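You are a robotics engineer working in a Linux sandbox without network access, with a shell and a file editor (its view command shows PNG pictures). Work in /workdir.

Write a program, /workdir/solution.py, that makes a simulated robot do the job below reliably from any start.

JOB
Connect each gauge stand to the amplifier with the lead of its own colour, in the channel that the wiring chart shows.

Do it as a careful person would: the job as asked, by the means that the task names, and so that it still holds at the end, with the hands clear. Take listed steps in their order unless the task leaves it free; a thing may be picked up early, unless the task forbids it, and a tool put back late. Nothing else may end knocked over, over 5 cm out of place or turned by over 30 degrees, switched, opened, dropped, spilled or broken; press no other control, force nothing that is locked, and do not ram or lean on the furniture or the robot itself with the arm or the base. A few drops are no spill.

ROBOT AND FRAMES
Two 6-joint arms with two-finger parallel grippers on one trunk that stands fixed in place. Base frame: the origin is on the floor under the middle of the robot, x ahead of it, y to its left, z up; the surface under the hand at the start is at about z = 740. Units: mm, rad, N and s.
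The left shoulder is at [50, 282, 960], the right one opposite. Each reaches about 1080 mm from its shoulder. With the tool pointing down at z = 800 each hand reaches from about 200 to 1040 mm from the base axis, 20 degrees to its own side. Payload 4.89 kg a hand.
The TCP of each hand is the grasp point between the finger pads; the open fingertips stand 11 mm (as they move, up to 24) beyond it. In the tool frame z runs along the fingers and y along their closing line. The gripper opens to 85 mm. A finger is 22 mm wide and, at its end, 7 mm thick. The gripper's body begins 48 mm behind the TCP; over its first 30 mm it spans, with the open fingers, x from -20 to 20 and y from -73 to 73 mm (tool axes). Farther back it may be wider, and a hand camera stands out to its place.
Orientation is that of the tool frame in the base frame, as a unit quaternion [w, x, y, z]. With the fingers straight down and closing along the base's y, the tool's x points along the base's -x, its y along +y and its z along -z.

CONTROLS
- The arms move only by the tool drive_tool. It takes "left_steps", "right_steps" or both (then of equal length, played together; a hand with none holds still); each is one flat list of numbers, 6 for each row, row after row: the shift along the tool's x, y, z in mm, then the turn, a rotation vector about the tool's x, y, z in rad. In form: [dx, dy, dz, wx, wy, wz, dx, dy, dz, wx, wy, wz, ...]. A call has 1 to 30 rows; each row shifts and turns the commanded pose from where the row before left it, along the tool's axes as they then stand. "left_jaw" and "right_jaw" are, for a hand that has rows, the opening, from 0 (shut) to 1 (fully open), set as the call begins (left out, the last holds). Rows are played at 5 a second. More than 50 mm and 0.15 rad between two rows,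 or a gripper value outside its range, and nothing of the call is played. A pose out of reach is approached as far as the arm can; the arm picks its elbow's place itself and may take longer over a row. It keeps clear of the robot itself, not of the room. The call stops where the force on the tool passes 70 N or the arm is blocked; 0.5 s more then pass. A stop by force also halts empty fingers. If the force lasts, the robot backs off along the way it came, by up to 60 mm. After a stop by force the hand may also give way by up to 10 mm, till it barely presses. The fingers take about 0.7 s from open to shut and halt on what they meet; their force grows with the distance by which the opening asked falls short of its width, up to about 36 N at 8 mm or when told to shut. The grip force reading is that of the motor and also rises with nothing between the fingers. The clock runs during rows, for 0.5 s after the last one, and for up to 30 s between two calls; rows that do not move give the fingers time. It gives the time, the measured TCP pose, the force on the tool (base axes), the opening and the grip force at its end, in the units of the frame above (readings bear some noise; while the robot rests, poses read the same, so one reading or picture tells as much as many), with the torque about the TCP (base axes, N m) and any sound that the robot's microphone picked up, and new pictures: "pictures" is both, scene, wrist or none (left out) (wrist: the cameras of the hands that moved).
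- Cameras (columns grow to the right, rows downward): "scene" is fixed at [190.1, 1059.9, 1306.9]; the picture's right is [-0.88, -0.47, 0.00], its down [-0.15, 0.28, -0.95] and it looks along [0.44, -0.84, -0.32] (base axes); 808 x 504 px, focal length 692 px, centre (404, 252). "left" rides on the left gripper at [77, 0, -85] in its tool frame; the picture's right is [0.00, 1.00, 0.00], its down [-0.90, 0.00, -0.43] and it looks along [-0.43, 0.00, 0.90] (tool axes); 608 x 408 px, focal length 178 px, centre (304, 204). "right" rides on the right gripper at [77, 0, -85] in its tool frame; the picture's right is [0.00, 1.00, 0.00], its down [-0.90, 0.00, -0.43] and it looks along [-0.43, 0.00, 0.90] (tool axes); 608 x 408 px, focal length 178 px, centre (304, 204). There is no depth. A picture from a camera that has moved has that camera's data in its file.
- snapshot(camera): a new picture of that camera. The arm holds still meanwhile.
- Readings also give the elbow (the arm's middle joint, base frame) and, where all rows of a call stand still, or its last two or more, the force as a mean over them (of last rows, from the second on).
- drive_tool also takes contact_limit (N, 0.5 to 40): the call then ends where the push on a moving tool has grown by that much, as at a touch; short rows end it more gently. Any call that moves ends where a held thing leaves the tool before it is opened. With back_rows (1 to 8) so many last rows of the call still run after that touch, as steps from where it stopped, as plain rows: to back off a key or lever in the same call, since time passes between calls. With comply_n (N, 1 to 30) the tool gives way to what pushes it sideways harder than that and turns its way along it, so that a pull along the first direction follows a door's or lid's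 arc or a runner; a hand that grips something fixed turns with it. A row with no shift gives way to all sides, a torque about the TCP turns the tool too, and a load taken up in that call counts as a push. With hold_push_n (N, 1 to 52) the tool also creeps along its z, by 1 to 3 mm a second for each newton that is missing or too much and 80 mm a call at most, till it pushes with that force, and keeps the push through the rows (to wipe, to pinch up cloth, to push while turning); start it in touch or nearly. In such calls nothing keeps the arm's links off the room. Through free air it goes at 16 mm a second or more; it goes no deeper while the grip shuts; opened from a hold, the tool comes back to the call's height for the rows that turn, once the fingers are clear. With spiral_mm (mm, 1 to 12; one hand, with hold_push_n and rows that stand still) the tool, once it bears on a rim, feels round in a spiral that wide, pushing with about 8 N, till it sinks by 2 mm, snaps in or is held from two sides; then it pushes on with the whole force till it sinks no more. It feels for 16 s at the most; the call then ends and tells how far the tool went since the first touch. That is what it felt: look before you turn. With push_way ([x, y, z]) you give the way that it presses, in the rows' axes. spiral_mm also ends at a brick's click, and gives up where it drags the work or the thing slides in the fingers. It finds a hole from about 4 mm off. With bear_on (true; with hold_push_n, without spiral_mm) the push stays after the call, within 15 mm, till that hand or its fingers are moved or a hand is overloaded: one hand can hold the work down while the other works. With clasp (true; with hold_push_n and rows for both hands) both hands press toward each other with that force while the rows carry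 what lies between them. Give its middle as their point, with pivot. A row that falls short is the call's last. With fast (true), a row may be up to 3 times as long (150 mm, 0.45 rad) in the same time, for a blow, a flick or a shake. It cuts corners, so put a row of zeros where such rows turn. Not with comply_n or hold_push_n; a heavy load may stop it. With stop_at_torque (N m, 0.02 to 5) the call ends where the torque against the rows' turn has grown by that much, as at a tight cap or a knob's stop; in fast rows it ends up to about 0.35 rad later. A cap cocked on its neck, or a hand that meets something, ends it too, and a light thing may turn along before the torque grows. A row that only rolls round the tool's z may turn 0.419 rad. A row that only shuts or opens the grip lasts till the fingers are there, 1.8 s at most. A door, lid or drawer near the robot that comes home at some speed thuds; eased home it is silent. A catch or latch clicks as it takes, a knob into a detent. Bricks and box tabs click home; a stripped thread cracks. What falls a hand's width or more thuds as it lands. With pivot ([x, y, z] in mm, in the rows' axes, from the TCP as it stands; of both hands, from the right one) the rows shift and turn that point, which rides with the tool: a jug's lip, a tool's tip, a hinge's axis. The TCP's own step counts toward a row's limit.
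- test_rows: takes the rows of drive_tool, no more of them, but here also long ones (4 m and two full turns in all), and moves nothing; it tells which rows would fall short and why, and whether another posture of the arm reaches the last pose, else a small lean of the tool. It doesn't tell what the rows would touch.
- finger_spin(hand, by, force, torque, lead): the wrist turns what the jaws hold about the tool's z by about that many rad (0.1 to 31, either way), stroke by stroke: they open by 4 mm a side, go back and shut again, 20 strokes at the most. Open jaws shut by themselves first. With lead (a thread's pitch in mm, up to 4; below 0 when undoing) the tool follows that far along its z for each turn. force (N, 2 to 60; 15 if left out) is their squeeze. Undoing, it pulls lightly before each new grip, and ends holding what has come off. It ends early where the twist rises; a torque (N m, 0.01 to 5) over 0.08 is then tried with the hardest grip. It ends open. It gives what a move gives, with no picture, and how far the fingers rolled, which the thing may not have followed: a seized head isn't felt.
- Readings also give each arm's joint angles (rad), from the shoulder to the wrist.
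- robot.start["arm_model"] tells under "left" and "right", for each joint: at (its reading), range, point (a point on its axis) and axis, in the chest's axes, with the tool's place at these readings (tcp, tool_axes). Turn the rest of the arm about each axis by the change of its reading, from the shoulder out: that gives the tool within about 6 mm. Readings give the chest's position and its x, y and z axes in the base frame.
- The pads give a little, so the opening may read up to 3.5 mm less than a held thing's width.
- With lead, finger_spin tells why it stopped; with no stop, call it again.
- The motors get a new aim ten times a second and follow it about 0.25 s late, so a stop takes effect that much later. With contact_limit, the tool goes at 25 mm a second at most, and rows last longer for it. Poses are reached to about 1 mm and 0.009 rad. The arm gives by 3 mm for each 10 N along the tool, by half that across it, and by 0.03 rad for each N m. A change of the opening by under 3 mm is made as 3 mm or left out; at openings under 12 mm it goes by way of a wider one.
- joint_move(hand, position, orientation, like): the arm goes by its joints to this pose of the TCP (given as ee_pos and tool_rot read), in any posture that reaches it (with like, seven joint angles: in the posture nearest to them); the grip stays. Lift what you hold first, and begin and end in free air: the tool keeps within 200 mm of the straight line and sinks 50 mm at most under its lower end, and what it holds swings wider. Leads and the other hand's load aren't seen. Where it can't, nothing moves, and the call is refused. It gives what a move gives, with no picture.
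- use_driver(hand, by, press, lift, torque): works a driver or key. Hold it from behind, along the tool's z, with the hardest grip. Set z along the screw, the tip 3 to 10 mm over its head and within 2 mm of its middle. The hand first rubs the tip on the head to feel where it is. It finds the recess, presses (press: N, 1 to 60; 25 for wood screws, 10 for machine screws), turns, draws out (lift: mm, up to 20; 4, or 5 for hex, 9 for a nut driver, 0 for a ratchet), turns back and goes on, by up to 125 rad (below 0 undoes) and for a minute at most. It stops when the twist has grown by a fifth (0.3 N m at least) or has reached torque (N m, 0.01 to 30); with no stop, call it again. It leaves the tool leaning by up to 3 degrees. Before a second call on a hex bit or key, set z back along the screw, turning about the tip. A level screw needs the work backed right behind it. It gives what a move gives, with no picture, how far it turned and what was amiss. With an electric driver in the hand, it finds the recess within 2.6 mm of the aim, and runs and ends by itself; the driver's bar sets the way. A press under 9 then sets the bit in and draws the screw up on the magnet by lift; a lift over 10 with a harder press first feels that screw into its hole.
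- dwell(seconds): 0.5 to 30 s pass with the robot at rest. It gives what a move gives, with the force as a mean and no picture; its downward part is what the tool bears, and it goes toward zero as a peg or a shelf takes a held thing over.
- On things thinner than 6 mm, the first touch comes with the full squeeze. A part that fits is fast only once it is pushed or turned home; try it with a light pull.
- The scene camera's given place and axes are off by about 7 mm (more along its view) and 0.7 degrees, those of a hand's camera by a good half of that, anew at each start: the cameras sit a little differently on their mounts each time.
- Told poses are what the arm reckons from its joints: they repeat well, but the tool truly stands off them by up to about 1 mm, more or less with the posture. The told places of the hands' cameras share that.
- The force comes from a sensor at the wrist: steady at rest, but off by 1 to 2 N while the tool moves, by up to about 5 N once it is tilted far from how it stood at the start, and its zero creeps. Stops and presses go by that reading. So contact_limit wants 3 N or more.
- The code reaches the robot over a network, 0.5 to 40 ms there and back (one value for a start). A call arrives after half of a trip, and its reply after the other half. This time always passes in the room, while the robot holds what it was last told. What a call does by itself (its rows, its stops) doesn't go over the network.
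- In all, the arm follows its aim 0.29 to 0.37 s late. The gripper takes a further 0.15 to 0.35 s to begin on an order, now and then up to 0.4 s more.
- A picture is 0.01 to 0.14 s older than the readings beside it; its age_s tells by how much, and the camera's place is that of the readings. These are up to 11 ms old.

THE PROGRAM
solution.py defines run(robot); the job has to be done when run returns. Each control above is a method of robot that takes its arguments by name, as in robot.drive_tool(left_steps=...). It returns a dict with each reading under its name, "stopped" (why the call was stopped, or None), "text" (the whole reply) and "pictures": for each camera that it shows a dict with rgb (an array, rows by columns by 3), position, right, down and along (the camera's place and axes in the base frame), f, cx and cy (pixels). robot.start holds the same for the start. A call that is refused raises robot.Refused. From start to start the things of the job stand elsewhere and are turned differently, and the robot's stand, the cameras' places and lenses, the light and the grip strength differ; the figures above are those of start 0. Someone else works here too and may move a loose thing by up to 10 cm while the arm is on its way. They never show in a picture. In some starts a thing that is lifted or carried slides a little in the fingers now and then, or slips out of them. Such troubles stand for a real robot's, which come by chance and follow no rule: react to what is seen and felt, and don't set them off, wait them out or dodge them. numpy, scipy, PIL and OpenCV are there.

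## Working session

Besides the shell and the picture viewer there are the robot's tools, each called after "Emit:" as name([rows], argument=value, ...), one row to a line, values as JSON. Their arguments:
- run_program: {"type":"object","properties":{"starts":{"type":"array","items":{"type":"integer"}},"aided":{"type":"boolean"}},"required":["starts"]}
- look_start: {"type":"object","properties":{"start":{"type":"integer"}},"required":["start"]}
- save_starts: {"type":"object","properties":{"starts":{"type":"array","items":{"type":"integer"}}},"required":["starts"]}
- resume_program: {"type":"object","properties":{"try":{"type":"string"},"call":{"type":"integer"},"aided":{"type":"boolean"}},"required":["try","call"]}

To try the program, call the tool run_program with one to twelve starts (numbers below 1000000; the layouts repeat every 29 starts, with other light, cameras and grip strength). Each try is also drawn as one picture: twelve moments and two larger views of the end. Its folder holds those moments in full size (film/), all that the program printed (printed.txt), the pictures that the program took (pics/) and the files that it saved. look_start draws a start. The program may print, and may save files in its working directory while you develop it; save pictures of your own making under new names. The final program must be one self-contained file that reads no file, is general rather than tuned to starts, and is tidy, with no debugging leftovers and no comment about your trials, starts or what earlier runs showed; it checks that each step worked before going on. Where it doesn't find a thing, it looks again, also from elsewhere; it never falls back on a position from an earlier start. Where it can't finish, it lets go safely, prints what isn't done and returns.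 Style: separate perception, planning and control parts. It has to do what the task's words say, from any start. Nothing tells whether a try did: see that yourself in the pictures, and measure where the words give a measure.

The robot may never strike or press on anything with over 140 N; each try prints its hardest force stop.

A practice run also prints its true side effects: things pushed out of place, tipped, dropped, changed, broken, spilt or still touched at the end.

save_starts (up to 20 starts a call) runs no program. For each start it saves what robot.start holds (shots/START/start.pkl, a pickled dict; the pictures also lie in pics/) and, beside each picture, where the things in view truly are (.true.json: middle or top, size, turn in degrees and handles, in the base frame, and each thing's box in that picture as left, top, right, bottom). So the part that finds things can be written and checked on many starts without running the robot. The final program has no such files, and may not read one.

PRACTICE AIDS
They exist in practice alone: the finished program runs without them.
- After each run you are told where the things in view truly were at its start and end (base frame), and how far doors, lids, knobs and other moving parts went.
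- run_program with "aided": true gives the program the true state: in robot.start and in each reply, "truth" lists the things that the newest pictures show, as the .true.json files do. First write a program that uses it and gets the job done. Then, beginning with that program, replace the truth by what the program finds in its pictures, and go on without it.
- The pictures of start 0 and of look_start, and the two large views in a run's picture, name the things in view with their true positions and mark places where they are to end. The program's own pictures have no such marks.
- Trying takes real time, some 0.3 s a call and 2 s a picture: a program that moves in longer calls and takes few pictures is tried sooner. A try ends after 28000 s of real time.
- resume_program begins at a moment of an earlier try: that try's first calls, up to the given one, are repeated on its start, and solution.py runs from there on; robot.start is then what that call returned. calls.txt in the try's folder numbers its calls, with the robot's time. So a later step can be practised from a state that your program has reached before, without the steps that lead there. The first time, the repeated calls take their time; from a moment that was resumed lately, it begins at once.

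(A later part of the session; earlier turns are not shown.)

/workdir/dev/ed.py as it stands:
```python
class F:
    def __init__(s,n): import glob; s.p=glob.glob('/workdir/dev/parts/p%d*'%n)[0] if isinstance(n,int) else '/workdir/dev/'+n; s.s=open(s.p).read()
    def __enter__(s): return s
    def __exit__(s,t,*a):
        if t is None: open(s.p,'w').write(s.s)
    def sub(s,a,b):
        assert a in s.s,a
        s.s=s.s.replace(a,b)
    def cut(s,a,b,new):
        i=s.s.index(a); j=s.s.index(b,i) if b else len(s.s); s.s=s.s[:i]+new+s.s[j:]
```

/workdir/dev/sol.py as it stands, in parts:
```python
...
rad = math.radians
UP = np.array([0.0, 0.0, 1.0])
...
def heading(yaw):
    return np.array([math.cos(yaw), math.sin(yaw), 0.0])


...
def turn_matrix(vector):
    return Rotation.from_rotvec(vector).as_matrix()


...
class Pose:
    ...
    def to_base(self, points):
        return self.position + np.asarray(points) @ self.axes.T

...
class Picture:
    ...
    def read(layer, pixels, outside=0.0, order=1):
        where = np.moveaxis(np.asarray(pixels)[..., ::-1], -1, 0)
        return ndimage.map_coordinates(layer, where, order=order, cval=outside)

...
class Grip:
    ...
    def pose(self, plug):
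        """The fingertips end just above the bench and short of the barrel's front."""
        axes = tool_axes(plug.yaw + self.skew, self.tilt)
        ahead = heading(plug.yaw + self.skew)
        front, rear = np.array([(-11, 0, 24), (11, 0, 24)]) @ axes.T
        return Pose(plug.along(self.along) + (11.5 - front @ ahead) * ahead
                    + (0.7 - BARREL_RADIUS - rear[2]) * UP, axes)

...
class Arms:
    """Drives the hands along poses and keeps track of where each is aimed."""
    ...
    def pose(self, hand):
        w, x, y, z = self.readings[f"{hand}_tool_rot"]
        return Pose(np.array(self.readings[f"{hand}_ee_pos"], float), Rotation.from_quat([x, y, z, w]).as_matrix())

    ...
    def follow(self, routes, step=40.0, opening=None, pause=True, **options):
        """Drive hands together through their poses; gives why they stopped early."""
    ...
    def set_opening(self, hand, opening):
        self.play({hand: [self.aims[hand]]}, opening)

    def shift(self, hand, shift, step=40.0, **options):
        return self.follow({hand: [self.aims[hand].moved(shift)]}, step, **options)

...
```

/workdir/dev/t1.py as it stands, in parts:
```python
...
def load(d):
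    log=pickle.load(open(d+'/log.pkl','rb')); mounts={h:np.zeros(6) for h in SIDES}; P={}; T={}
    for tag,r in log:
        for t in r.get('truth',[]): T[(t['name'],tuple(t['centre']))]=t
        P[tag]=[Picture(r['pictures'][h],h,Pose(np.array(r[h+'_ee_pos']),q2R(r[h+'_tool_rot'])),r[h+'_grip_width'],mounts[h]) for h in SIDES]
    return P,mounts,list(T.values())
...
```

```bash
cd /workdir/dev; cat parts/p4_plugs.py; cat parts/p2_boxes.py
```

```text
# ----------------------------------------------------------------------------
# Perception: plugs and cords
# ----------------------------------------------------------------------------

LEAD_CHROMA = {"red": 0.7, "yellow": 0.55, "green": 0.3, "blue": 0.55}
MAP_STEP = 2.0
HIDDEN = 255


def lead_paint(picture, colour):
    """How much of each pixel a lead of this colour fills."""
    return np.clip(picture.chroma[colour] / LEAD_CHROMA[colour], 0, 1)


def bench_view(picture, boxes):
    """The pixels in which neither the gripper nor a box hides the bench."""
    shown = picture.clear > 0
    for box in boxes.values():
        for low, high in box.blocks():
            shown &= ~picture.hull_mask(box.place(lattice(*zip(low, high))), grow=2)
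    return shown.astype(np.float32)


def without_plugs(picture, mask, plugs, grow=3):
    for plug in plugs:
        mask = mask * ~picture.hull_mask(barrel_rims(plug), grow)
    return mask


def plug_pattern(picture, colour, shown):
    """What a lying plug looks like: groups of (layer, points in its own frame, weight)."""
    paint = lead_paint(picture, colour) * shown
    others = np.max([picture.colour[name] for name in HUES if name != colour], axis=0) * shown
    dark = np.clip((0.75 - picture.bright) / 0.4, 0, 1) * (1 - paint) * shown
    level = [BARREL_RADIUS]
    return [(np.maximum(paint, 0.4 * others), lattice(range(-14, 15, 7), [-4.5, 0, 4.5], level), 0.75),
            (paint, lattice([-12, -4, 4, 12], [-11.5, 11.5], level), -0.5),
            (paint, lattice([25, 30, 36, 42], [-2, 2], level), -0.4),
            (paint, lattice([-24], [-7, 7], level), -0.2),
            (dark, lattice([-25, -23], [0], level), 0.15),
            (ndimage.maximum_filter(paint, 3), lattice([-34, -39], [0], [6]), 0.2)]


def barrel_rims(plug):
    """Points round both ends of a more or less level plug's barrel."""
    angles = np.arange(24) * math.pi / 12
    across = heading(plug.yaw + math.pi / 2)
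    rim = np.outer(np.cos(angles), across) + np.outer(np.sin(angles), np.cross(plug.axis, across))
    return (plug.along(np.array([[-BARREL_HALF], [BARREL_HALF]])) + BARREL_RADIUS * rim).reshape(-1, 3)


def outline_score(picture, paint, plug):
    """How sharply the paint ends along the outline that this plug's barrel would have."""
    pixels, _ = picture.project(barrel_rims(plug))
    hull = cv2.convexHull(pixels.astype(np.float32))[:, 0]
    edges = np.roll(hull, -1, axis=0) - hull
    lengths = np.linalg.norm(edges, axis=1)
    outward = edges[:, ::-1] * [1, -1] / np.maximum(lengths, 1e-6)[:, None]
    points = hull + np.multiply.outer((np.arange(6) + 0.5) / 6, edges)
    step = picture.read(paint, points - 1.3 * outward) - picture.read(paint, points + 1.3 * outward)
    return (step.mean(axis=0) * lengths).sum() / lengths.sum()


def fit_lying_plug(picture, colour, pattern, seed, reach):
    """The plug that fits best within reach mm of a seed point on the bench."""
    shifts = np.arange(-reach, reach + 1, 3)
    places = lattice(seed[0] + shifts, seed[1] + shifts, np.arange(-12, 12) * math.pi / 12)
    start = places[np.argmax(pattern_scores(picture, pattern, places))]
    paint = pattern[1][0]

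    def likeness(place):
        return pattern_scores(picture, pattern, place[None])[0]

    place, _ = polish(lambda p: likeness(p) + outline_score(picture, paint, lying_plug(colour, *p)),
                      start, (1.5, 1.5, 0.08), rounds=25)
    return lying_plug(colour, *place, likeness(place))


def boot_slide(picture, plug):
    """How far along its axis a plug's barrel and black boot show from their supposed place, and how clearly."""
    paint = picture.colour[plug.colour]
    dark = np.clip((0.75 - picture.bright) / 0.35, 0, 1) * (1 - paint)
    side = np.cross(plug.axis, picture.eye - plug.along(BOOT_END))
    side /= np.linalg.norm(side)
    slides = np.arange(-22, 6.1, 0.5)

    def mean(layer, first, last, width):
        line = plug.along(slides[:, None] + np.linspace(first, last, 12)) + 3.2 * np.cross(side, plug.axis)
        return np.mean([picture.sample(layer, line + aside * side) for aside in (-width, 0, width)], axis=(0, 2))

    scores = (0.5 * mean(dark, BOOT_END, -BARREL_HALF, 1) + 0.5 * mean(paint, -BARREL_HALF, 0, 4)
              - 0.5 * mean(paint, BOOT_END, -BARREL_HALF, 4))
    return slides[np.argmax(scores)], scores.max()


class BenchView:
    """Pictures of the bench taken while nothing moved, and what they show together."""

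    def __init__(self, boxes, seated):
        self.boxes, self.seated = boxes, seated
        self.pictures, self.shown, self.cords = [], [], []
        xs, ys = np.arange(480, 1000, MAP_STEP), np.arange(-900, 900, MAP_STEP)
        self.grid = lattice(xs, ys, [BENCH + BARREL_RADIUS]).reshape(len(xs), len(ys), 3)

    def add(self, picture):
        self.pictures.append(picture)
        self.shown.append(without_plugs(picture, bench_view(picture, self.boxes), self.seated))

    def plugs(self, colour, count, least):
        """Up to so many lying plugs of a colour; each is sought with the surer ones blanked out."""
        found = []
        for _ in range(count):
            fits = []
            for picture, shown in zip(self.pictures, self.shown):
                pattern = plug_pattern(picture, colour, without_plugs(picture, shown, found, grow=1))
                pixels, depth = picture.project(self.grid)
                mass = cv2.GaussianBlur(picture.read(pattern[1][0], pixels) * (depth > 20), (0, 0), 6 / MAP_STEP)
                peaks = np.argwhere((mass == ndimage.maximum_filter(mass, 11)) & (mass > 0.3))
                for cell in sorted(peaks, key=lambda c: -mass[tuple(c)])[:5]:
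                    plug = fit_lying_plug(picture, colour, pattern, self.grid[tuple(cell)], 9)
                    if plug.score > least and all(np.linalg.norm(plug.centre - own.centre) > 12 for own in found):
                        fits.append((plug.score - np.linalg.norm(plug.centre - picture.eye) / 1500, plug))
            found += [plug for _, plug in sorted(fits, key=lambda fit: -fit[0])[:1]]
        return found

    def mark_cords(self, loose):
        """Note for each pixel the colours of cord that it shows or may hide, one bit each."""
        self.cords = []
        for picture, shown in zip(self.pictures, self.shown):
            bits = np.zeros(shown.shape, np.uint8)
            for bit, colour in enumerate(HUES):
                paint = without_plugs(picture, lead_paint(picture, colour) > 0.22,
                                      [plug for plug in loose if plug.colour == colour])
                bits |= paint.astype(np.uint8) << bit
            self.cords.append(np.where(shown > 0, bits, HIDDEN))

    def _agreed(self, points):
        """The bits that all pictures have at these points."""
        agreed = np.full(points.shape[:-1], HIDDEN)
        for picture, bits in zip(self.pictures, self.cords):
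            pixels, depth = picture.project(points)
            agreed &= np.where(depth > 20, picture.read(bits, pixels, outside=HIDDEN, order=0), HIDDEN)
        return agreed

    def cords_over(self, points, but=None):
        """For points of the bench: whether a cord (but for one colour) lies on them, or hangs above them."""
        agreed = self._agreed(points[..., None, :] * [1, 1, 0] + np.outer(BENCH + np.arange(3, 52, 6), UP))
        others = sum(1 << bit for bit, colour in enumerate(HUES) if colour != but)
        return ((agreed & others > 0) & (agreed < HIDDEN)).any(axis=-1)

    def plain(self, least):
        """A map of the cells where the light grey bench shows."""
        plain = np.zeros(self.grid.shape[:2], bool)
        for picture, shown in zip(self.pictures, self.shown):
            pixels, depth = picture.project(self.grid * [1, 1, 0] + BENCH * UP)
            plain |= (picture.read(picture.pale * shown, pixels) > least) & (depth > 20)
        return plain

    def bare(self):
        """A map of the cells where plain bench shows and no cord is."""
        return self.plain(0.62) & ~self.cords_over(self.grid)

    def edges(self):
        """The x of the bench's front edge, and for each side the y of its end."""
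        plain = self.plain(0.55)
        _, middle = self.cells(self.boxes[AMPLIFIER].socket())
        front = np.argmax(plain[:, middle - 150:middle + 150].mean(axis=1) > 0.6)
        strip = ndimage.uniform_filter1d(plain[front + 5:front + 70].mean(axis=0), 9) > 0.3
        ends = {side: middle + side * np.argmin(np.r_[strip[middle::side][:-1], False]) for side in (1, -1)}
        return self.grid[front, 0, 0], {side: self.grid[0, end, 1] for side, end in ends.items()}

    def standing_out(self, plug):
        """How far a plug stands out from its seated place: infinity if it is gone, None if it is hidden."""
        fits = [boot_slide(picture, plug) for picture in self.pictures
                if picture.sample(picture.clear, plug.along(np.array([-50.0, -25.0, 0.0]))).min() > 0.99
                and np.linalg.norm(picture.eye - plug.centre) < 450]
        if not fits:
            return None
        slide, clearness = max(fits, key=lambda fit: fit[1])
        return -slide if clearness > 0.25 else np.inf

    def change_at(self, box, earlier):
        """The share of a box's top and rim that looks otherwise than in an earlier view from the same places."""
        across = np.arange(-box.half_width - 12, box.half_width + 13, 3)
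        points = box.place(lattice(range(0, 124, 3), across, [72]))
        changed, seen = 0, 0
        for now, then in zip(self.pictures, earlier.pictures[:2]):
            if np.linalg.norm(now.eye - box.socket()) < 480:
                clear = now.sample(now.clear, points) > 0.99
                changed += (np.abs(now.sample(now.pale, points) - then.sample(then.pale, points)) > 0.3)[clear].sum()
                seen += clear.sum()
        return changed / max(seen, len(points) / 2)

    def cells(self, points):
        cells = np.round((points[..., :2] - self.grid[0, 0, :2]) / MAP_STEP).astype(int)
        return tuple(np.moveaxis(np.clip(cells, 0, np.array(self.grid.shape[:2]) - 1), -1, 0))


def barrel_ends(held):
    """The two arcs between which a held barrel's paint shows: its rounded front and its black boot."""
    angles = rad(10) * np.arange(-6, 7)
    arc = np.outer(np.sin(angles), ACROSS) + np.outer(np.cos(angles), np.cross(held.axis, ACROSS))
    return held.along(BARREL_HALF - 3.2) + BARREL_RADIUS * arc, held.along(-BARREL_HALF - 2) + BOOT_RADIUS * arc


def find_arc(picture, colour, arc, paint_side):
    """The middle pixel of the paint's edge that has an arc's shape, and how clear that edge is."""
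    pixels, _ = picture.project(picture.tool.to_base(arc))
    inward = np.gradient(pixels, axis=0)[:, ::-1] * [1, -1]
    inward *= paint_side * np.sign(inward[:, 1].sum()) / np.linalg.norm(inward, axis=1, keepdims=True)
    across, down = np.arange(-3, 3.1, 0.2), np.arange(-12, 12.1, 0.2)
    shifts = lattice(across, down)

    def step(layer, width):
        inner, outer = (picture.read(layer, pixels + shifts[:, None] + way * width * inward) for way in (1, -1))
        return ndimage.gaussian_filter((inner - outer).mean(axis=1).reshape(len(across), -1), 2).ravel()

    clearness = step(picture.colour[colour], 3.0)
    best = np.argmax(step(picture.chroma[colour], 1.2) * np.clip(clearness / max(0.6 * clearness.max(), 0.1), 0, 1))
    return pixels.mean(axis=0) + shifts[best], clearness[best]


def see_held(picture, held, lying):
    """How a plug sits in the fingers (tool frame), starting from a guess; None if it does not show.

    While it is lying its height is known. Once it is lifted it rather sinks than slides.
    """
    seen = [find_arc(picture, held.colour, arc, side) for arc, side in zip(barrel_ends(held), (-1, 1))]
    line = np.linspace(seen[0][0] + [0, 3], seen[1][0] + [0, 7], 24)
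    hidden = sum(picture.read(picture.colour[name], line) for name in HUES if name != held.colour)
    if min(clearness for _, clearness in seen) < 0.2 or (hidden > 0.6).sum() > 1:
        return None
    spread = np.array([5, 0.7, 0.4, 0.12, 0.02] if lying else [1.2, 0.7, 2, 0.06, 0.02])
    own_axes = np.column_stack([held.axis, ACROSS, np.cross(held.axis, ACROSS)])

    def moved(slide, left, rise, pitch, yaw):
        if lying:
            rise += BARREL_HALF * abs(math.sin(pitch))
        axis = own_axes @ [1, yaw, math.tan(pitch)]
        return replace(held, centre=held.centre + own_axes @ [slide, left, rise], axis=axis / np.linalg.norm(axis))

    def residuals(x):
        middles = [picture.project(picture.tool.to_base(arc))[0].mean(axis=0) for arc in barrel_ends(moved(*x))]
        return np.r_[np.ravel(np.subtract(middles, [pixel for pixel, _ in seen])) / 0.35, x / spread]

    fits = [optimize.least_squares(residuals, spread * [0, 0, 0, way, 0], x_scale=spread) for way in (-0.3, 0.3)]
    return moved(*min(fits, key=lambda fit: fit.cost).x)
# ----------------------------------------------------------------------------
# Perception: stands, amplifier and sockets
# ----------------------------------------------------------------------------

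def box_pattern(picture, name):
    """What a box looks like: groups of (layer, points in its own frame, weight)."""
    if name == AMPLIFIER:
        dark = np.clip((0.95 - picture.bright) / 0.3, 0, 1) * picture.clear
        white = np.clip((picture.pale - 0.7) / 0.25, 0, 1) * picture.clear
        rows = (50, 62, 74, 86, 96)
        meters = [y + d for y in CHANNEL_OFFSETS for d in (-7, 0, 7)]
        strips = [y + d for y in (-50, 0, 50) for d in (-6, 0, 6)] + [-98, -93, 93, 98]
        return [(dark, lattice(rows, meters, [72]), 0.4),
                (white, lattice(rows, strips, [72]), 0.3),
                (white, lattice([7, 35], range(-95, 96, 10), [72]), 0.3)]
    paint = picture.colour[name] * picture.clear
    label = (1 - picture.colour[name]) * np.clip(picture.pale / 0.35, 0, 1) * picture.clear
    across = range(-32, 33, 8)
    around = np.vstack([lattice([-6], across, [0]), lattice(range(10, 101, 15), [-47, 47], [70])])
    frame = np.vstack([lattice([0], across, [6]), lattice([0], [-34, 34], [10, 15, 20, 25])])
    return [(paint, lattice([0], across, [29, 36, 55, 63]), 0.25),
            (paint, np.vstack([lattice([8, 18], across, [70]),
                               lattice(range(30, 101, 10), [-32, -26, 26, 32], [70])]), 0.25),
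            (paint, frame, 0.2),
            (label, lattice([0], range(-27, 28, 6), [12, 17, 22]), 0.3),
            (paint, around, -0.3)]


def pattern_scores(picture, pattern, places):
    """How well a pattern fits at each of the places (rows of x, y, yaw)."""
    cos, sin = np.cos(places[:, 2:]), np.sin(places[:, 2:])
    total = 0.0
    for layer, points, weight in pattern:
        ahead, left, height = points.T
        world = np.stack(np.broadcast_arrays(places[:, :1] + cos * ahead - sin * left,
                                             places[:, 1:2] + sin * ahead + cos * left,
                                             BENCH + height), axis=-1)
        total = total + weight * picture.sample(layer, world).mean(axis=1)
    return total


def box_seeds(picture, name):
    """Rough places of the front face, from blobs of paint or from the dark meters."""
    if name == AMPLIFIER:
        spots = lattice(np.arange(680, 1030, 9), np.arange(-330, 331, 7), rad(1) * np.arange(-24, 25, 12))
        thinned = [(layer, points[::4], weight) for layer, points, weight in box_pattern(picture, name)]
        scores = pattern_scores(picture, thinned, spots)
        seeds = []
        for spot in spots[np.argsort(-scores)[:60], :2]:
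            if all(np.linalg.norm(spot - other) > 20 for other in seeds):
                seeds.append(spot)
        return seeds[:4]
    solid = cv2.morphologyEx((picture.colour[name] * picture.clear > 0.5).astype(np.uint8),
                             cv2.MORPH_OPEN, np.ones((5, 5), np.uint8))
    _, _, stats, centres = cv2.connectedComponentsWithStats(solid)
    seeds = []
    for index in 1 + np.argsort(-stats[1:, cv2.CC_STAT_AREA])[:5]:
        spot = picture.on_level(centres[index], BENCH + 55)
        if picture.ray(centres[index])[2] < 0 and 600 < spot[0] < 1150 and abs(spot[1]) < 750:
            seeds.append(spot[:2] - [20, 0])
    return seeds[:2]


def find_box(picture, name):
    """The best fit of a stand or the amplifier in one picture: (box, score)."""
    pattern = box_pattern(picture, name)
    reach = 12 if name == AMPLIFIER else 48
    shifts = np.arange(-reach, reach + 1, 6)
    best = (None, 0.0)
    for x, y in box_seeds(picture, name):
        places = lattice(x + shifts, y + shifts, rad(1) * np.arange(-40, 41, 10))
        start = places[np.argmax(pattern_scores(picture, pattern, places))]
        place, score = polish(lambda p: pattern_scores(picture, pattern, p[None])[0], start, (3, 3, 0.08))
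        if score > best[1]:
            best = (Box(name, *place), score)
    return best


def find_boxes(pictures, names, least=0.7):
    """The named boxes that the pictures show, each from its best picture."""
    found = {}
    for name in names:
        fits = [(*find_box(picture, name), picture) for picture in pictures]
        ranked = [(score - np.linalg.norm(box.socket() - picture.eye) / 3000, index)
                  for index, (box, score, picture) in enumerate(fits) if score > least]
        if ranked:
            found[name] = fits[max(ranked)[1]][0]
    return found


def find_socket(picture, box, index, window, between_fingers=False):
    """The pixel of a socket's black disc within window mm of its place, or None."""
    sight = picture.eye - box.socket(index)
    distance = np.linalg.norm(sight)
    if distance > 430 or -sight @ heading(box.yaw) < 0.42 * distance:
        return None
    step = 0.4
    marks = np.arange(-window - 10, window + 10 + step, step)
    up, left = np.meshgrid(marks, marks, indexing="ij")
    pixels, _ = picture.project(box.place(
        np.stack([0 * up, box.offsets[index] + left, SOCKET_HEIGHT + up], axis=-1)))
    patch = picture.read(picture.bright, pixels)
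    core = cv2.GaussianBlur(patch, (0, 0), 1.7 / step)
    ring = [np.roll(core, (round(7.5 / step * math.sin(a)), round(7.5 / step * math.cos(a))), (0, 1))
            for a in np.arange(8) * math.pi / 4]
    contrast = 1 - core / (np.sort(ring, axis=0)[1] + 0.02)
    contrast[np.hypot(up, left) > window] = 0
    if not between_fingers:
        contrast[cv2.erode(picture.read(picture.clear, pixels), np.ones((31, 31))) < 0.99] = 0
    peak = np.unravel_index(np.argmax(contrast), contrast.shape)
    if contrast[peak] < 0.3:
        return None
    spot = np.array([up[peak], left[peak]])
    level = core[peak] / (1 - contrast[peak])
    darkness = np.clip(0.5 * (level + core[peak]) + 0.1 * level - patch, 0, None)
    for _ in range(4):
        weight = darkness * np.clip(5.5 - np.hypot(up - spot[0], left - spot[1]), 0, 1)
        spot = np.array([(weight * up).sum(), (weight * left).sum()]) / weight.sum()
    return picture.project(box.place([0, box.offsets[index] + spot[1], SOCKET_HEIGHT + spot[0]]))[0]


def socket_offset(picture, box, index):
    """How far left of and above its supposed place a socket shows between the fingers, or None."""
    pixel = find_socket(picture, box, index, 5, between_fingers=True)
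    if pixel is None:
        return None
    eye, ray = box.local(picture.eye), picture.ray(pixel) @ level_axes(box.yaw)
    return (eye - ray * eye[0] / ray[0])[1:] - [box.offsets[index], SOCKET_HEIGHT]


def sight_sockets(pictures, boxes, filled, window):
    """Every empty socket that the pictures show: (picture, box name, index, pixel)."""
    sightings = []
    for picture, box in itertools.product(pictures, boxes.values()):
        for index in range(len(box.offsets)):
            pixel = None if (box.name, index) in filled else find_socket(picture, box, index, window)
            if pixel is not None:
                sightings.append((picture, box.name, index, pixel))
    return sightings


def calibrate(pictures, boxes, mounts, filled):
    """Adjust camera mounts and boxes together till all socket sightings agree.

    Changes boxes and mounts in place; gives the sightings that fit.
    """
    hands, names = list(mounts), list(boxes)
    rough = np.array([(box.x, box.y, box.yaw) for box in boxes.values()])
    doubt = [np.repeat([5, 0.01], 3) * (0.05 if mount.any() else 1) for mount in mounts.values()]
    spread = np.r_[np.ravel(doubt), np.tile([15, 15, 0.1], len(names)), np.full(3 * len(pictures), 0.35)]
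    centre = np.r_[np.ravel(list(mounts.values())), rough.ravel(), np.zeros(3 * len(pictures))]

    def unpack(x):
        placed = x[12:12 + rough.size].reshape(-1, 3)
        return (dict(zip(hands, x[:12].reshape(2, 6))),
                {name: Box(name, *place) for name, place in zip(names, placed)},
                x[12 + rough.size:].reshape(-1, 3))

    def misses(x, sightings):
        mount, box, play = unpack(x)
        out = []
        for picture, slack in zip(pictures, play):
            own = [s for s in sightings if s[0] is picture]
            if own:
                points = np.array([box[name].socket(index) for _, name, index, _ in own]) + slack
                out.append(picture.project(points, mount[picture.hand])[0] - [s[3] for s in own])
        return np.vstack(out)

    def residuals(x, sightings, noise):
        miss = misses(x, sightings) / noise
        size = np.linalg.norm(miss, axis=1, keepdims=True) + 1e-9
        return np.r_[(miss * np.sqrt(4 * np.log1p(size ** 2 / 4)) / size).ravel(), (x - centre) / spread]

    x, good = centre.copy(), []
    for window, noise in ((16, 2.0), (8, 0.5), (3, 0.15)):
        sightings = sight_sockets(pictures, boxes, filled, window)
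        if not sightings:
            break
        x = optimize.least_squares(residuals, x, x_scale=spread, args=(sightings, noise), max_nfev=25).x
        mount, box, _ = unpack(x)
        boxes.update(box)
        for hand in hands:
            mounts[hand][:] = mount[hand]
        good = [s for s, miss in zip(sightings, misses(x, sightings)) if np.linalg.norm(miss) < 0.7]
    return good


def stand_yaw(pictures, stand):
    """A stand's turn about its socket, from the edges of its label and its top."""
    across, depths = np.arange(-27, 28, 3.0), np.arange(12, 100, 4.0)
    # Each edge: points on it and the way across it toward the paint.
    label = [(lattice([0], across, [24.7]), (0, 0, 1)), (lattice([0], across, [9.7]), (0, 0, -1))]
    yaws = stand.yaw + rad(0.25) * np.arange(-60, 61)
    scores = np.zeros(len(yaws))
    for picture in pictures:
        eye = stand.local(picture.eye)
        distance = np.linalg.norm(eye - [0, 0, SOCKET_HEIGHT])
        if distance > 420 or -eye[0] < 0.4 * distance:
            continue
        edges = list(label)
        for side in (1, -1):
            if side * eye[1] < 0:
                edges.append((lattice(depths, [side * 38], [68]), (0, -side, 0)))
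        paint = picture.colour[stand.name]
        for points, way in edges:
            step = np.array(way) * 1.1 * distance / picture.f
            tones = []
            for yaw in yaws:
                turned = replace(stand, yaw=yaw)
                inner, outer = (picture.project(turned.place(points + s * step))[0] for s in (1, -1))
                seen = picture.read(picture.clear, outer) * picture.read(picture.clear, inner)
                change = picture.read(picture.pale, outer) - picture.read(picture.pale, inner)
                tones.append((seen * np.clip(change, 0, None) * picture.read(paint, inner)).sum())
            scores += np.array(tones) / distance
    return yaws[np.argmax(ndimage.gaussian_filter1d(scores, 3))] if scores.any() else stand.yaw
```

```bash
cd /workdir; awk '/#385 /,/#410 /' runs/018_start149/notes.txt | cut -c1-200; cat > dev/t22.py <<'E'
import glob,re,sys
for f in sorted(glob.glob('/workdir/runs/01[78]_*/notes.txt')):
    L=open(f).read().split('\n'); out=[]
    for i,l in enumerate(L):
        if 'snap' in l and '#' in l:
            kind='P' if 'press_home' in l else 'i'
            fs=[];j=i
            while j>0 and len(fs)<4:
                m=re.search(r'push [LR]\[.*?\] F\[(.*?),',L[j])
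                if m: 
                    d=re.match(r'\s+d(-?[\d.]+)',L[j+1]); fs.append('%.0f@%s'%(-float(m.group(1)),d.group(1) if d else '?'))
                j-=1
            if kind=='P': out.append(' '.join(fs[::-1]))
    print(f[14:26],' | '.join(out))
E
python3 dev/t22.py
```

```text
   #385 t729.9 rt1332 approach/park/go L[500.5, 450.1, 999.3] F[0.6, 0.9, 0.3] w85.2 e0.9/0.008  
   #386 t733.4 rt1334 approach/go R[755.6, -534.9, 822.7] F[0.7, -0.5, 0.4] w34.8 e0.8/0.003  
   #387 pic71 right approach/look_closely
replan [0.0s] r(755,-523,101|1.05)->a2 R t20 s0 a0 o29 c0
   #388 t734.8 rt1336 pick/go R[756.3, -529.9, 822.7] F[-0.6, -0.9, 0.7] w28.8 e0.7/0.006  
   #389 t736.0 rt1337 pick R[756.5, -530.2, 786.6] F[-0.1, -0.4, 0.3] w28.8 e0.7/0.006  
   #390 t738.3 rt1338 pick R[756.4, -530.3, 767.0] F[-0.0, -1.0, 0.9] w28.8 e0.4/0.006  
   #391 t739.5 rt1339 pick R[756.4, -530.3, 767.0] F[-0.0, -1.0, 0.3] w14.0 e0.4/0.006  
   #392 pic72 right pick
see_held [0.0s] [-0.4, -0.2, 0.1, -0.4]
way_out [0.0s] 0
   #393 t766.8 rt1416 line_up/carry_to/carry R[807.7, -21.5, 796.0] F[0.4, -0.7, 0.2] w14.0 e1.5/0.007  
   #394 pic73 right line_up
see_held [0.0s] [0.1, 0.0, 0.7, 0.3]
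socket_offset [0.0s] [0.9, 0.4]
   #395 t768.3 rt1424 insert/find_mouth R[825.7, -21.4, 802.3] F[0.1, -0.6, -0.1] w14.0 e2.0/0.009  
   #396 t769.4 rt1428 insert/find_mouth R[825.7, -20.5, 804.4] F[0.6, 0.1, -0.4] w14.0 e0.5/0.006  
   #397 t770.4 rt1429 insert/find_mouth R[825.6, -20.5, 804.3] F[1.2, 0.0, -0.5] w14.0 e1.1/0.006  
   #398 t771.4 rt1432 insert/find_mouth R[825.4, -22.0, 804.2] F[0.7, -0.4, -0.4] w14.0 e0.2/0.006  
   #399 t772.5 rt1436 insert/find_mouth R[826.2, -21.3, 804.9] F[0.7, -0.9, -0.4] w14.0 e0.9/0.006  
   #400 t776.7 rt1453 insert/find_mouth R[841.7, -21.5, 805.1] F[-0.2, 0.3, -0.4] w14.0 e1.4/0.007  
      d9.0
      d9.0
   #401 t778.0 rt1457 insert/push R[844.0, -21.3, 805.0] F[-4.2, -0.7, 0.8] w14.0 e2.5/0.007  
      d11.3
   #402 t779.2 rt1462 insert/push R[846.5, -21.3, 804.6] F[-7.8, 0.4, 0.4] w14.0 e3.4/0.013  
      d13.7
   #403 t780.4 rt1468 insert/push R[850.5, -21.4, 804.7] F[-7.1, -0.6, -0.7] w14.0 e2.9/0.012  
      d17.7
   #404 t781.7 rt1473 insert/push R[852.0, -21.4, 804.7] F[-12.9, -0.8, 0.4] w14.0 e4.9/0.015  
      d19.1
   #405 t782.7 rt1477 insert/push R[853.0, -21.5, 804.8] F[-17.2, 0.3, 0.6] w14.0 e6.1/0.020  
      d20.0
   #406 t783.7 rt1481 insert/push R[852.7, -21.6, 804.7] F[2.3, 3.5, -1.7] w14.0 e1.1/0.009  
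      d20.0
   #407 t785.4 rt1489 release R[852.6, -21.4, 804.7] F[-0.1, 1.6, 1.0] w26.4 e1.4/0.009  
   #408 t787.0 rt1492 release R[852.4, -22.3, 860.5] F[0.1, 0.5, 0.3] w26.4 e1.3/0.008  
press [0.2s] ('left', 20, ([930.0, -52.0, 838.0], [90.0, 35.0, 0.0]))
   #409 t791.1 rt1495 press_home/park/go L[500.3, 450.3, 999.6] F[0.8, 0.6, 0.4] w85.2 e0.6/0.008 R[501.2, -450.3, 1001.3] F[-1.5, -0.5, 0.4] w84.8 e1.8/0.008  
   #410 t792.1 rt1496 press_home/park/go R[500.7, -451.2, 1000.5] F[-1.2, -0.6, 0.1] w84.8 e1.5/0.003  
017_start117 15@27.3 19@27.4 22@27.4 22@? | 26@26.0 24@28.7 28@28.7 27@? | 1@? 18@19.6 34@19.9 19@?
017_start119 12@25.0 12@26.7 15@27.4 16@? | 31@25.5 30@28.9 32@28.9 28@? | 5@28.8 8@29.6 10@31.1 10@? | 5@30.6 9@30.6 10@31.7 11@? | 5@29.3 9@29.4 11@30.2 12@?
017_start121 22@27.2 27@27.3 30@27.3 27@? | 36@19.2 28@27.6 33@27.6 29@? | 39@31.3 43@31.2 46@31.3 39@? | 2@? 6@28.5 8@29.4 8@? | 6@28.7 9@29.6 9@30.4 9@?
017_start124 20@27.4 25@27.8 28@27.8 27@? | 34@27.3 32@29.3 34@29.4 33@? | 21@25.8 23@27.2 28@27.3 28@?
017_start125 18@19.6 17@26.0 17@26.6 17@? | 2@? 17@19.3 37@20.0 26@? | 4@? 23@19.1 17@27.0 16@? | 20@19.6 20@26.1 19@27.7 19@? | 17@28.5 22@28.6 24@28.6 25@?
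017_start126 20@26.5 25@26.5 26@27.9 26@? | 11@24.1 17@24.3 16@26.9 17@? | 20@26.1 20@26.8 22@27.5 21@? | 3@? 22@18.5 39@18.5 25@? | 16@20.1 29@20.5 25@28.0 22@?
017_start128 1@? 8@27.3 11@27.8 10@? | 2@? 20@19.4 36@19.6 25@? | 21@19.7 20@26.0 20@28.0 20@?
017_start129 1@? 19@19.2 23@24.3 20@? | 13@22.4 15@25.1 14@27.7 14@? | 18@18.5 21@25.7 19@27.5 18@? | 35@19.7 32@26.9 35@26.8 31@? | 24@29.7 28@29.8 30@30.5 29@? | 41@25.3 47@25.3 51@25.4 38@?
017_start130 18@24.9 21@26.2 20@28.3 21@? | 20@27.4 23@27.5 27@27.5 27@?
017_start131 16@21.8 16@25.5 15@27.0 16@? | 18@19.1 17@26.1 18@28.4 18@? | 23@27.7 19@30.3 24@30.3 21@? | 18@27.3 16@29.5 17@31.1 17@? | 19@19.3 19@25.4 17@27.8 16@?
017_start136 27@23.6 29@26.2 34@26.2 29@? | 19@18.9 23@24.7 18@28.3 18@?
017_start142 1@? 20@18.7 37@19.1 25@? | 20@18.8 15@26.6 15@28.0 16@? | 10@22.9 10@25.8 11@27.7 11@?
018_start119 10@25.3 10@27.1 10@27.7 11@29.2 | 22@19.6 14@25.4 14@27.8 14@28.7
018_start125 19@19.7 14@25.6 13@27.1 14@28.8 | 14@23.3 14@26.7 14@28.0 14@29.8 | 30@19.5 18@27.4 19@27.8 18@30.1 | 19@18.9 15@24.3 15@27.0 15@28.5 | 23@20.0 12@26.6 12@28.0 12@29.8
018_start126 21@19.8 32@20.3 18@27.8 19@29.1 | 2@? 5@28.4 11@28.4 12@29.6 | 16@21.1 15@24.7 18@26.9 16@28.1
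018_start131 20@19.1 18@23.5 17@26.7 17@28.4 | 19@19.2 14@23.9 15@27.1 14@28.5 | 13@21.5 14@25.2 14@26.8 13@28.8 | 20@19.7 16@24.2 17@26.2 16@29.0
018_start142 12@27.9 12@28.6 12@30.1 12@31.7 | 29@18.8 16@27.0 17@27.9 18@29.5 | 20@19.6 17@24.4 16@27.5 16@28.8 | 29@18.9 16@24.5 18@27.0 16@28.7
018_start145 13@17.9 24@18.4 15@24.3 15@26.9 | 18@23.9 20@25.7 17@28.2 17@29.5 | 15@21.4 14@25.1 14@27.4 14@28.4
018_start147 17@24.1 17@26.7 17@27.9 17@29.4 | 20@23.6 19@26.8 17@28.5 17@30.1 | 22@19.9 31@20.1 15@28.3 18@30.1 | 23@19.3 20@23.8 19@26.6 17@28.9 | 14@22.0 17@25.2 14@27.0 14@29.0
018_start149 12@24.1 15@24.8 15@26.8 16@28.3 | 20@18.7 18@22.9 16@26.9 17@28.6 | 24@24.8 21@27.3 22@28.6 19@31.7 | 17@20.6 16@24.0 15@27.1 16@28.8
018_start152 20@19.6 18@24.0 17@26.9 17@28.5 | 12@23.2 11@26.9 12@28.0 12@30.0 | 13@25.6 14@27.0 14@28.2 16@30.1 | 31@19.3 16@25.4 15@27.1 14@29.1
018_start156 16@23.8 13@27.5 17@27.6 15@30.0 | 14@19.4 13@22.7 16@25.0 13@28.4 | 16@24.3 19@26.1 17@28.1 20@29.0 | 18@19.8 17@24.4 15@27.2 16@28.6 | 14@26.4 14@27.3 17@28.6 16@29.8
018_start162 16@25.5 16@26.2 16@28.0 16@29.4 | 22@19.2 17@24.0 18@26.8 18@28.3 | 16@24.1 17@26.2 18@27.1 16@29.3 | 22@19.1 16@24.6 17@26.4 17@28.4
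018_start164 2@? 5@28.0 10@28.0 12@29.4 | 21@19.7 17@23.9 18@27.2 18@29.1 | 21@26.9 19@28.9 17@31.3 18@32.5 | 11@19.9 10@23.0 11@26.8 11@28.8 | 18@23.9 17@26.7 16@27.8 15@30.0 | 7@28.9 13@29.0 13@29.6 12@31.6 | 22@19.4 13@26.3 13@27.6 13@28.8
```

```bash
cd /workdir; sed -n 424,432p runs/018_start149/calls.txt | cut -c1-200; cat dev/truth.py; cat dev/e8.py | head -60; ls shots/0/pics; python3 -c "
import json;d=json.load(open('/workdir/shots/0/pics/000_scene.true.json'));print(json.dumps(d)[:1500])"
```

```text
424 819.2 s drive_tool
425 820.2 s drive_tool
426 821.3 s drive_tool
427 822.5 s drive_tool
428 823.7 s drive_tool
429 825.0 s drive_tool
430 826.2 s drive_tool
431 827.4 s drive_tool
432 828.5 s drive_tool
import json,glob,pickle,numpy as np
def things(s):
    out=[]
    for c in ('scene','left','right'):
        for t in json.load(open(f'/workdir/shots/{s}/pics/000_{c}.true.json'))['things']:
            if not any(o['name']==t['name'] and o['centre']==t['centre'] for o in out): out.append(t)
    return out
def start(s): return pickle.load(open(f'/workdir/shots/{s}/start.pkl','rb'))
from ed import F
with F(6) as f:
    f.sub('''        self.snapped = False

    def pose''','''        self.zeros = {hand: np.zeros(3) for hand in SIDES}
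        self.snapped = False    # a plug was heard to go home
        self.popped = False     # a plug was heard to come out

    def pose''')
    f.sub('''        return np.array(self.readings[f"{hand}_force"], float)
''','''        return np.array(self.readings[f"{hand}_force"], float) - self.zeros[hand]

    def tare(self, hand):
        """Take the force that a hand in free air now reads as zero."""
        self.zeros[hand] = self.zeros[hand] + self.force(hand)
''')
    f.sub('''        self.snapped |= "snap" in str(reply.get("heard"))
''','''        self.snapped |= "snap" in str(reply.get("heard"))
        self.popped |= "pop" in str(reply.get("heard"))
''')
with F(5) as f:
    f.sub("corner = plug.along(-BARREL_HALF) - 1.5 * UP","corner = plug.along(-BARREL_HALF) - 4 * UP")
    f.sub('''    def spot_for(self, move, obstacles):
        """A bare place that the move's hand reaches and from which the plug can go to its socket."""
        plug, bench, grip = move.plug, self.scene.bench, move.grip.shut()
''','''    def spot_for(self, move, plug):
        """A bare place, clear of all sockets, from which the move's plug (now as given) can go to its own."""
        bench, grip = self.scene.bench, move.grip.shut()
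        obstacles = Obstacles(replace(self.scene, filled=set(self.scene.wanted)), move.plug)
''')
    f.sub('''                    and obstacles.room(np.vstack([hand_balls(pose, grip.opening), spot.balls()])) > 6
''','''                    and obstacles.room(np.vstack([hand_balls(pose, grip.opening), spot.balls(), lifted(spot)])) > 6
''')
    f.sub("move.spot = self.spot_for(move, obstacles)","move.spot = self.spot_for(move, plug)")
    f.sub('''def ball_gap(some''','''def lifted(plug, back=0.0):
    """A lying plug as balls, slid back and raised to the height of the sockets."""
    return replace(plug, centre=plug.along(-back) + (SOCKET_HEIGHT - BARREL_RADIUS) * UP).balls()


def ball_gap(some''')
    f.sub('''    def covering(self, colour, other):''','''    def way_out(self, move):
        """How far a plug has to slide back before it is lifted, to come out from under cords and seated plugs."""
        places, obstacles = np.arange(move.grip.along + 9, PIN_TIP + 3, 2), Obstacles(self.scene, move.plug)
        covered = places[self.scene.bench.cords_over(move.plug.along(places))]
        back = PIN_TIP + 20 - covered[0] if len(covered) else 0
        while back < 50 and obstacles.room(lifted(move.plug, back)) < 2:
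            back += 10
        return back

    def covering(self, colour, other):''')
with F(7) as f:
    f.cut('''    def draw_out(self, move):''','''    def carry_to(''','')
    f.sub('''            self.draw_out(move)
''','''            back = self.planner.way_out(move)
            if back:
                self.carry(move, [self.arms.aims[move.hand].moved(UP - back * move.plug.axis)])
''')
    f.sub('''        now = held.in_base(arms.pose(hand))
        spot = self.planner.spot_for(replace(move, plug=now), Obstacles(self.scene, move.plug))
''','''        spot = self.planner.spot_for(move, held.in_base(arms.pose(hand)))
000_left.json
000_left.png
000_left.true.json
000_right.json
000_right.png
000_right.true.json
000_scene.json
000_scene.png
000_scene.true.json
{"time_s": 0.0, "things": [{"name": "red lead", "centre": [670.0, -226.0, 743.0], "corners": [[655.0, -105.0, 747.0], [653.0, -332.0, 742.0], [681.0, -332.0, 742.0], [697.0, -107.0, 747.0]], "top_z": 747.0, "box": [456, 276, 516, 313]}, {"name": "red plug", "centre": [657.0, -70.0, 747.0], "size": [14.0, 14.0, 74.0], "yaw": 3.0, "tilt": 90, "foot_top_z": [740.0, 754.0], "box": [458, 312, 477, 328]}, {"name": "red plug", "centre": [699.0, -72.0, 747.0], "size": [14.0, 14.0, 74.0], "yaw": 3.0, "tilt": 90, "foot_top_z": [740.0, 754.0], "box": [438, 307, 457, 323]}, {"name": "blue lead", "centre": [808.0, 224.0, 743.0], "corners": [[805.0, 334.0, 742.0], [773.0, 115.0, 747.0], [811.0, 99.0, 747.0], [829.0, 331.0, 742.0]], "top_z": 747.0, "box": [262, 338, 366, 404]}, {"name": "blue plug", "centre": [760.0, 82.0, 747.0], "size": [14.0, 14.0, 74.0], "yaw": -19.0, "tilt": 90, "foot_top_z": [740.0, 754.0], "box": [364, 333, 397, 348]}, {"name": "blue plug", "centre": [798.0, 67.0, 747.0], "size": [14.0, 14.0, 74.0], "yaw":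 157.0, "tilt": 90, "foot_top_z": [739.0, 754.0], "box": [350, 326, 383, 341]}, {"name": "yellow lead", "centre": [706.0, 235.0, 743.0], "corners": [[707.0, 342.0, 742.0], [666.0, 121.0, 747.0], [707.0, 114.0, 747.0], [733.0, 338.0, 742.0]], "top_z": 747.0, "box": [311, 353, 419, 423]}, {"name": "yellow plug", "centre": [660.0, 86.0, 747.0], "size": [14.0, 14.0, 74.0], "yaw": 164.0, "tilt": 90, "foot_top_z": [740.0, 754.0], "box": [416, 344, 443, 362]}, {"name": "ye
```

```bash
cd /workdir/dev; cat > x1.py <<'E'

def show(robot,arms,tag):
    R=arms.readings
    out=[tag,np.round(R['left_ee_pos'],1).tolist(),'F',np.round(R['left_force'],1).tolist(),'T',np.round(R['left_wrist_torque'],2).tolist(),'ang',np.round(np.degrees(arms.pose('left').angles),1).tolist(),'w',R['left_grip_width'],'| R',np.round(R['right_ee_pos'],1).tolist(),np.round(R['right_force'],1).tolist(),R.get('heard')]
    print(*out); R.pop('heard',None)
def truth(robot):
    t=robot.snapshot(camera='left').get('truth')
    t=t['things'] if isinstance(t,dict) and 'things' in t else t
    if isinstance(t,dict): t=sum((v['things'] if isinstance(v,dict) else v for v in t.values()),[])
    print('   ',[(x['name'],x.get('centre'),x.get('yaw'),x.get('tilt')) for x in t if 'ampl' in x['name'] or x['name']=='red plug'])
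def run(robot):
    arms=Arms(robot); way=heading(rad(-0.9)); hand='left'
    show(robot,arms,'start'); truth(robot)
    for k in range(14):
        force=-arms.force(hand)@way; aside=arms.force(hand)+force*way
        straight=np.linalg.norm(aside)<2+force/20
        arms.shift(hand,(3.5 if k<3 else 1.5)*(1 if straight else .2)*way+0.8*aside/3,step=2.5)
        show(robot,arms,k); 
        if k%2: truth(robot)
        if arms.snapped or force>44: break
E
cat sol.py x1.py > ../solution.py
```

```text
(no output)
```

Emit:
resume_program(try="018_start149", call=427, aided=true)

```text
start 149: the program ran to its end; ended at 838 s after 22 calls; force stops 0; side effects: amp case is still touched; gauge lead red a is still touched; picture: runs/019_start149/film.png
truly, at the start (base frame, mm): red lead middle [754.0, -279.0, 743.0]; red plug middle [727.0, -125.0, 747.0], turned 8.0 degrees; red plug middle [769.0, -124.0, 747.0], turned 8.0 degrees; blue lead middle [872.0, 240.0, 743.0]; blue plug middle [809.0, 101.0, 747.0], turned -21.0 degrees; blue plug middle [847.0, 84.0, 747.0], turned 156.0 degrees; yellow lead middle [755.0, 131.0, 743.0]; yellow plug middle [733.0, -23.0, 747.0], turned 173.0 degrees; yellow plug middle [775.0, -23.0, 747.0], turned 4.0 degrees; green lead middle [853.0, -366.0, 743.0]; green plug middle [822.0, -228.0, 747.0], turned 31.0 degrees; green plug middle [860.0, -210.0, 747.0], turned -157.0 degrees; gauge stand middle [980.0, 264.0, 834.0], turned -88.0 degrees; gauge stand middle [945.0, 121.0, 834.0], turned -83.0 degrees; gauge stand middle [928.0, -375.0, 834.0], turned -102.0 degrees; gauge stand middle [976.0, -247.0, 834.0], turned -95.0 degrees
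truly, at the end (base frame, mm): red lead middle [761.0, -184.0, 754.0]; red plug middle [883.0, -20.0, 785.0], turned 14.0 degrees; red plug middle [844.0, -411.0, 747.0], turned 28.0 degrees; blue lead middle [833.0, -61.0, 786.0]; blue plug middle [879.0, -120.0, 785.0], turned 99.0 degrees; blue plug middle [876.0, 97.0, 785.0], turned -67.0 degrees; yellow lead middle [785.0, -106.0, 764.0]; yellow plug middle [887.0, 30.0, 785.0], turned 70.0 degrees; yellow plug middle [913.0, -241.0, 785.0], turned -95.0 degrees; green lead middle [752.0, -194.0, 758.0]; green plug middle [881.0, -70.0, 785.0], turned -90.0 degrees; green plug middle [865.0, -361.0, 785.0], turned -95.0 degrees; gauge amplifier middle [946.0, -48.0, 776.0], turned -93.0 degrees; gauge stand middle [935.0, 125.0, 834.0], turned -66.0 degrees; gauge stand middle [976.0, -247.0, 834.0], turned -95.0 degrees; wiring chart middle [1200.0, -111.0, 968.0], turned -76.0 degrees
1, 799.2] F [-19.1, 0.7, 0.4] T [-0.02, 0.23, -0.03] ang [-1.3, 19.0, -0.1] w 7.6 | R [929.6, -53.1, 837.8] [-5.8, 1.4, 31.5] None
    [('red plug', [874.0, -21.0, 785.0], 29.0, 91), ('red plug', [844.0, -411.0, 747.0], 27.0, 90), ('gauge amplifier', [942.0, -48.0, 776.0], -92.0, 0)]
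4 [831.1, -20.2, 799.2] F [-19.6, 0.1, -0.5] T [-0.01, 0.19, -0.07] ang [-1.4, 19.0, -0.1] w 7.6 | R [929.6, -53.1, 837.8] [-6.0, 1.5, 31.6] None
5 [831.5, -20.2, 799.2] F [-23.4, 0.8, 0.2] T [0.0, 0.28, -0.03] ang [-1.4, 18.9, -0.1] w 7.6 | R [929.6, -53.1, 837.8] [-5.4, 1.5, 31.6] None
    [('red plug', [876.0, -21.0, 785.0], 31.0, 91), ('red plug', [844.0, -411.0, 747.0], 28.0, 90), ('gauge amplifier', [942.0, -48.0, 776.0], -92.0, 0)]
6 [831.8, -20.2, 799.3] F [-25.9, 2.9, 0.3] T [0.0, 0.3, 0.01] ang [-1.3, 18.8, -0.0] w 7.6 | R [929.6, -53.1, 837.8] [-4.9, 1.7, 31.3] None
7 [832.2, -20.1, 799.3] F [-29.6, 1.1, 1.1] T [-0.04, 0.37, -0.02] ang [-1.4, 18.6, -0.1] w 7.6 | R [929.6, -53.1, 837.8] [-4.8, 1.5, 30.8] None
    [('red plug', [877.0, -21.0, 785.0], 28.0, 91), ('red plug', [844.0, -411.0, 747.0], 28.0, 90), ('gauge amplifier', [942.0, -48.0, 776.0], -92.0, 0)]
8 [832.6, -20.3, 799.2] F [-33.9, 1.5, 1.4] T [-0.01, 0.38, -0.02] ang [-1.4, 18.4, -0.0] w 7.6 | R [929.6, -53.1, 837.8] [-4.6, 1.2, 30.8] None
9 [834.1, -19.8, 799.4] F [-33.3, 1.2, 0.9] T [-0.08, 0.42, -0.06] ang [-1.5, 18.4, -0.1] w 7.6 | R [930.1, -53.3, 837.8] [-4.0, 1.7, 30.7] None
    [('red plug', [878.0, -21.0, 785.0], 26.0, 91), ('red plug', [844.0, -411.0, 747.0], 28.0, 90), ('gauge amplifier', [943.0, -48.0, 776.0], -92.0, 0)]
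10 [834.2, -19.7, 799.5] F [-36.5, 1.0, -0.2] T [-0.08, 0.47, -0.05] ang [-1.5, 18.2, 0.0] w 7.6 | R [930.1, -53.3, 837.8] [-3.3, 2.0, 30.4] None
11 [836.1, -19.4, 799.4] F [-35.6, 2.0, -0.1] T [-0.06, 0.49, -0.04] ang [-1.5, 18.2, 0.0] w 7.6 | R [931.1, -53.5, 837.8] [-0.8, 0.2, 30.4] None
    [('red plug', [880.0, -21.0, 785.0], 28.0, 91), ('red plug', [844.0, -411.0, 747.0], 28.0, 90), ('gauge amplifier', [944.0, -48.0, 776.0], -92.0, 0)]
12 [836.2, -19.4, 799.4] F [-41.3, 2.0, 0.4] T [-0.03, 0.54, -0.02] ang [-1.5, 17.9, 0.0] w 7.6 | R [931.1, -53.5, 837.8] [-0.3, 0.4, 30.3] None
13 [838.7, -18.5, 799.4] F [-38.7, 3.2, 0.5] T [0.01, 0.49, -0.01] ang [-1.5, 17.9, 0.1] w 7.6 | R [932.4, -54.1, 837.8] [3.9, 0.1, 31.2] None
    [('red plug', [883.0, -20.0, 785.0], 14.0, 91), ('red plug', [844.0, -411.0, 747.0], 28.0, 90), ('gauge amplifier', [946.0, -48.0, 776.0], -93.0, 0)]
```

```bash
cd /workdir/dev; cat > x1.py <<'E'

def show(robot,arms,tag):
    R=arms.readings
    out=[tag,np.round(R['left_ee_pos'],1).tolist(),'F',np.round(R['left_force'],1).tolist(),'T',np.round(R['left_wrist_torque'],2).tolist(),'ang',np.round(np.degrees(arms.pose('left').angles),1).tolist(),R['left_grip_width'],'Rx',R['right_ee_pos'][0],R.get('heard')]
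    print(*out); R.pop('heard',None)
def truth(robot):
    t=robot.snapshot(camera='left').get('truth')
    t=t['things'] if isinstance(t,dict) and 'things' in t else t
    if isinstance(t,dict): t=sum((v['things'] if isinstance(v,dict) else v for v in t.values()),[])
    print('   ',[(x['name'][:3],x.get('centre'),x.get('tilt')) for x in t if 'ampl' in x['name'] or 'plug' in x['name'] and x['centre'][2]>770])
def run(robot):
    arms=Arms(robot); way=heading(rad(-0.9)); hand='left'
    truth(robot)
    for k in range(14):
        force=-arms.force(hand)@way; aside=arms.force(hand)+force*way
        if k>3 and force>26: break
        arms.shift(hand,(3.5 if k<3 else 1.5)*way+0.8*aside/3,step=2.5)
    show(robot,arms,k); truth(robot)
    def turn(v):
        a=arms.aims[hand]; c=arms.pose(hand).to_base([0,0,0])+np.array([17,0,-14]); M=turn_matrix(v)
        arms.follow({hand:[Pose(a.position+(M@(arms.pose(hand).position-c)+c-arms.pose(hand).position),M@a.axes)]})
    for tag,f in [('pitch+',lambda:turn([0,-0.04,0])),('z+',lambda:arms.shift(hand,2*UP)),('z-',lambda:arms.shift(hand,-4*UP)),('z0',lambda:arms.shift(hand,2*UP)),
                  ('y+',lambda:arms.shift(hand,[0,2,0])),('y-',lambda:arms.shift(hand,[0,-4,0])),('y0',lambda:arms.shift(hand,[0,2,0])),('open',lambda:arms.set_opening(hand,9)),('on',lambda:arms.shift(hand,2*way))]:
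        f(); show(robot,arms,tag)
        if arms.snapped: break
    truth(robot)
E
cat sol.py x1.py > ../solution.py
```

```text
(no output)
```

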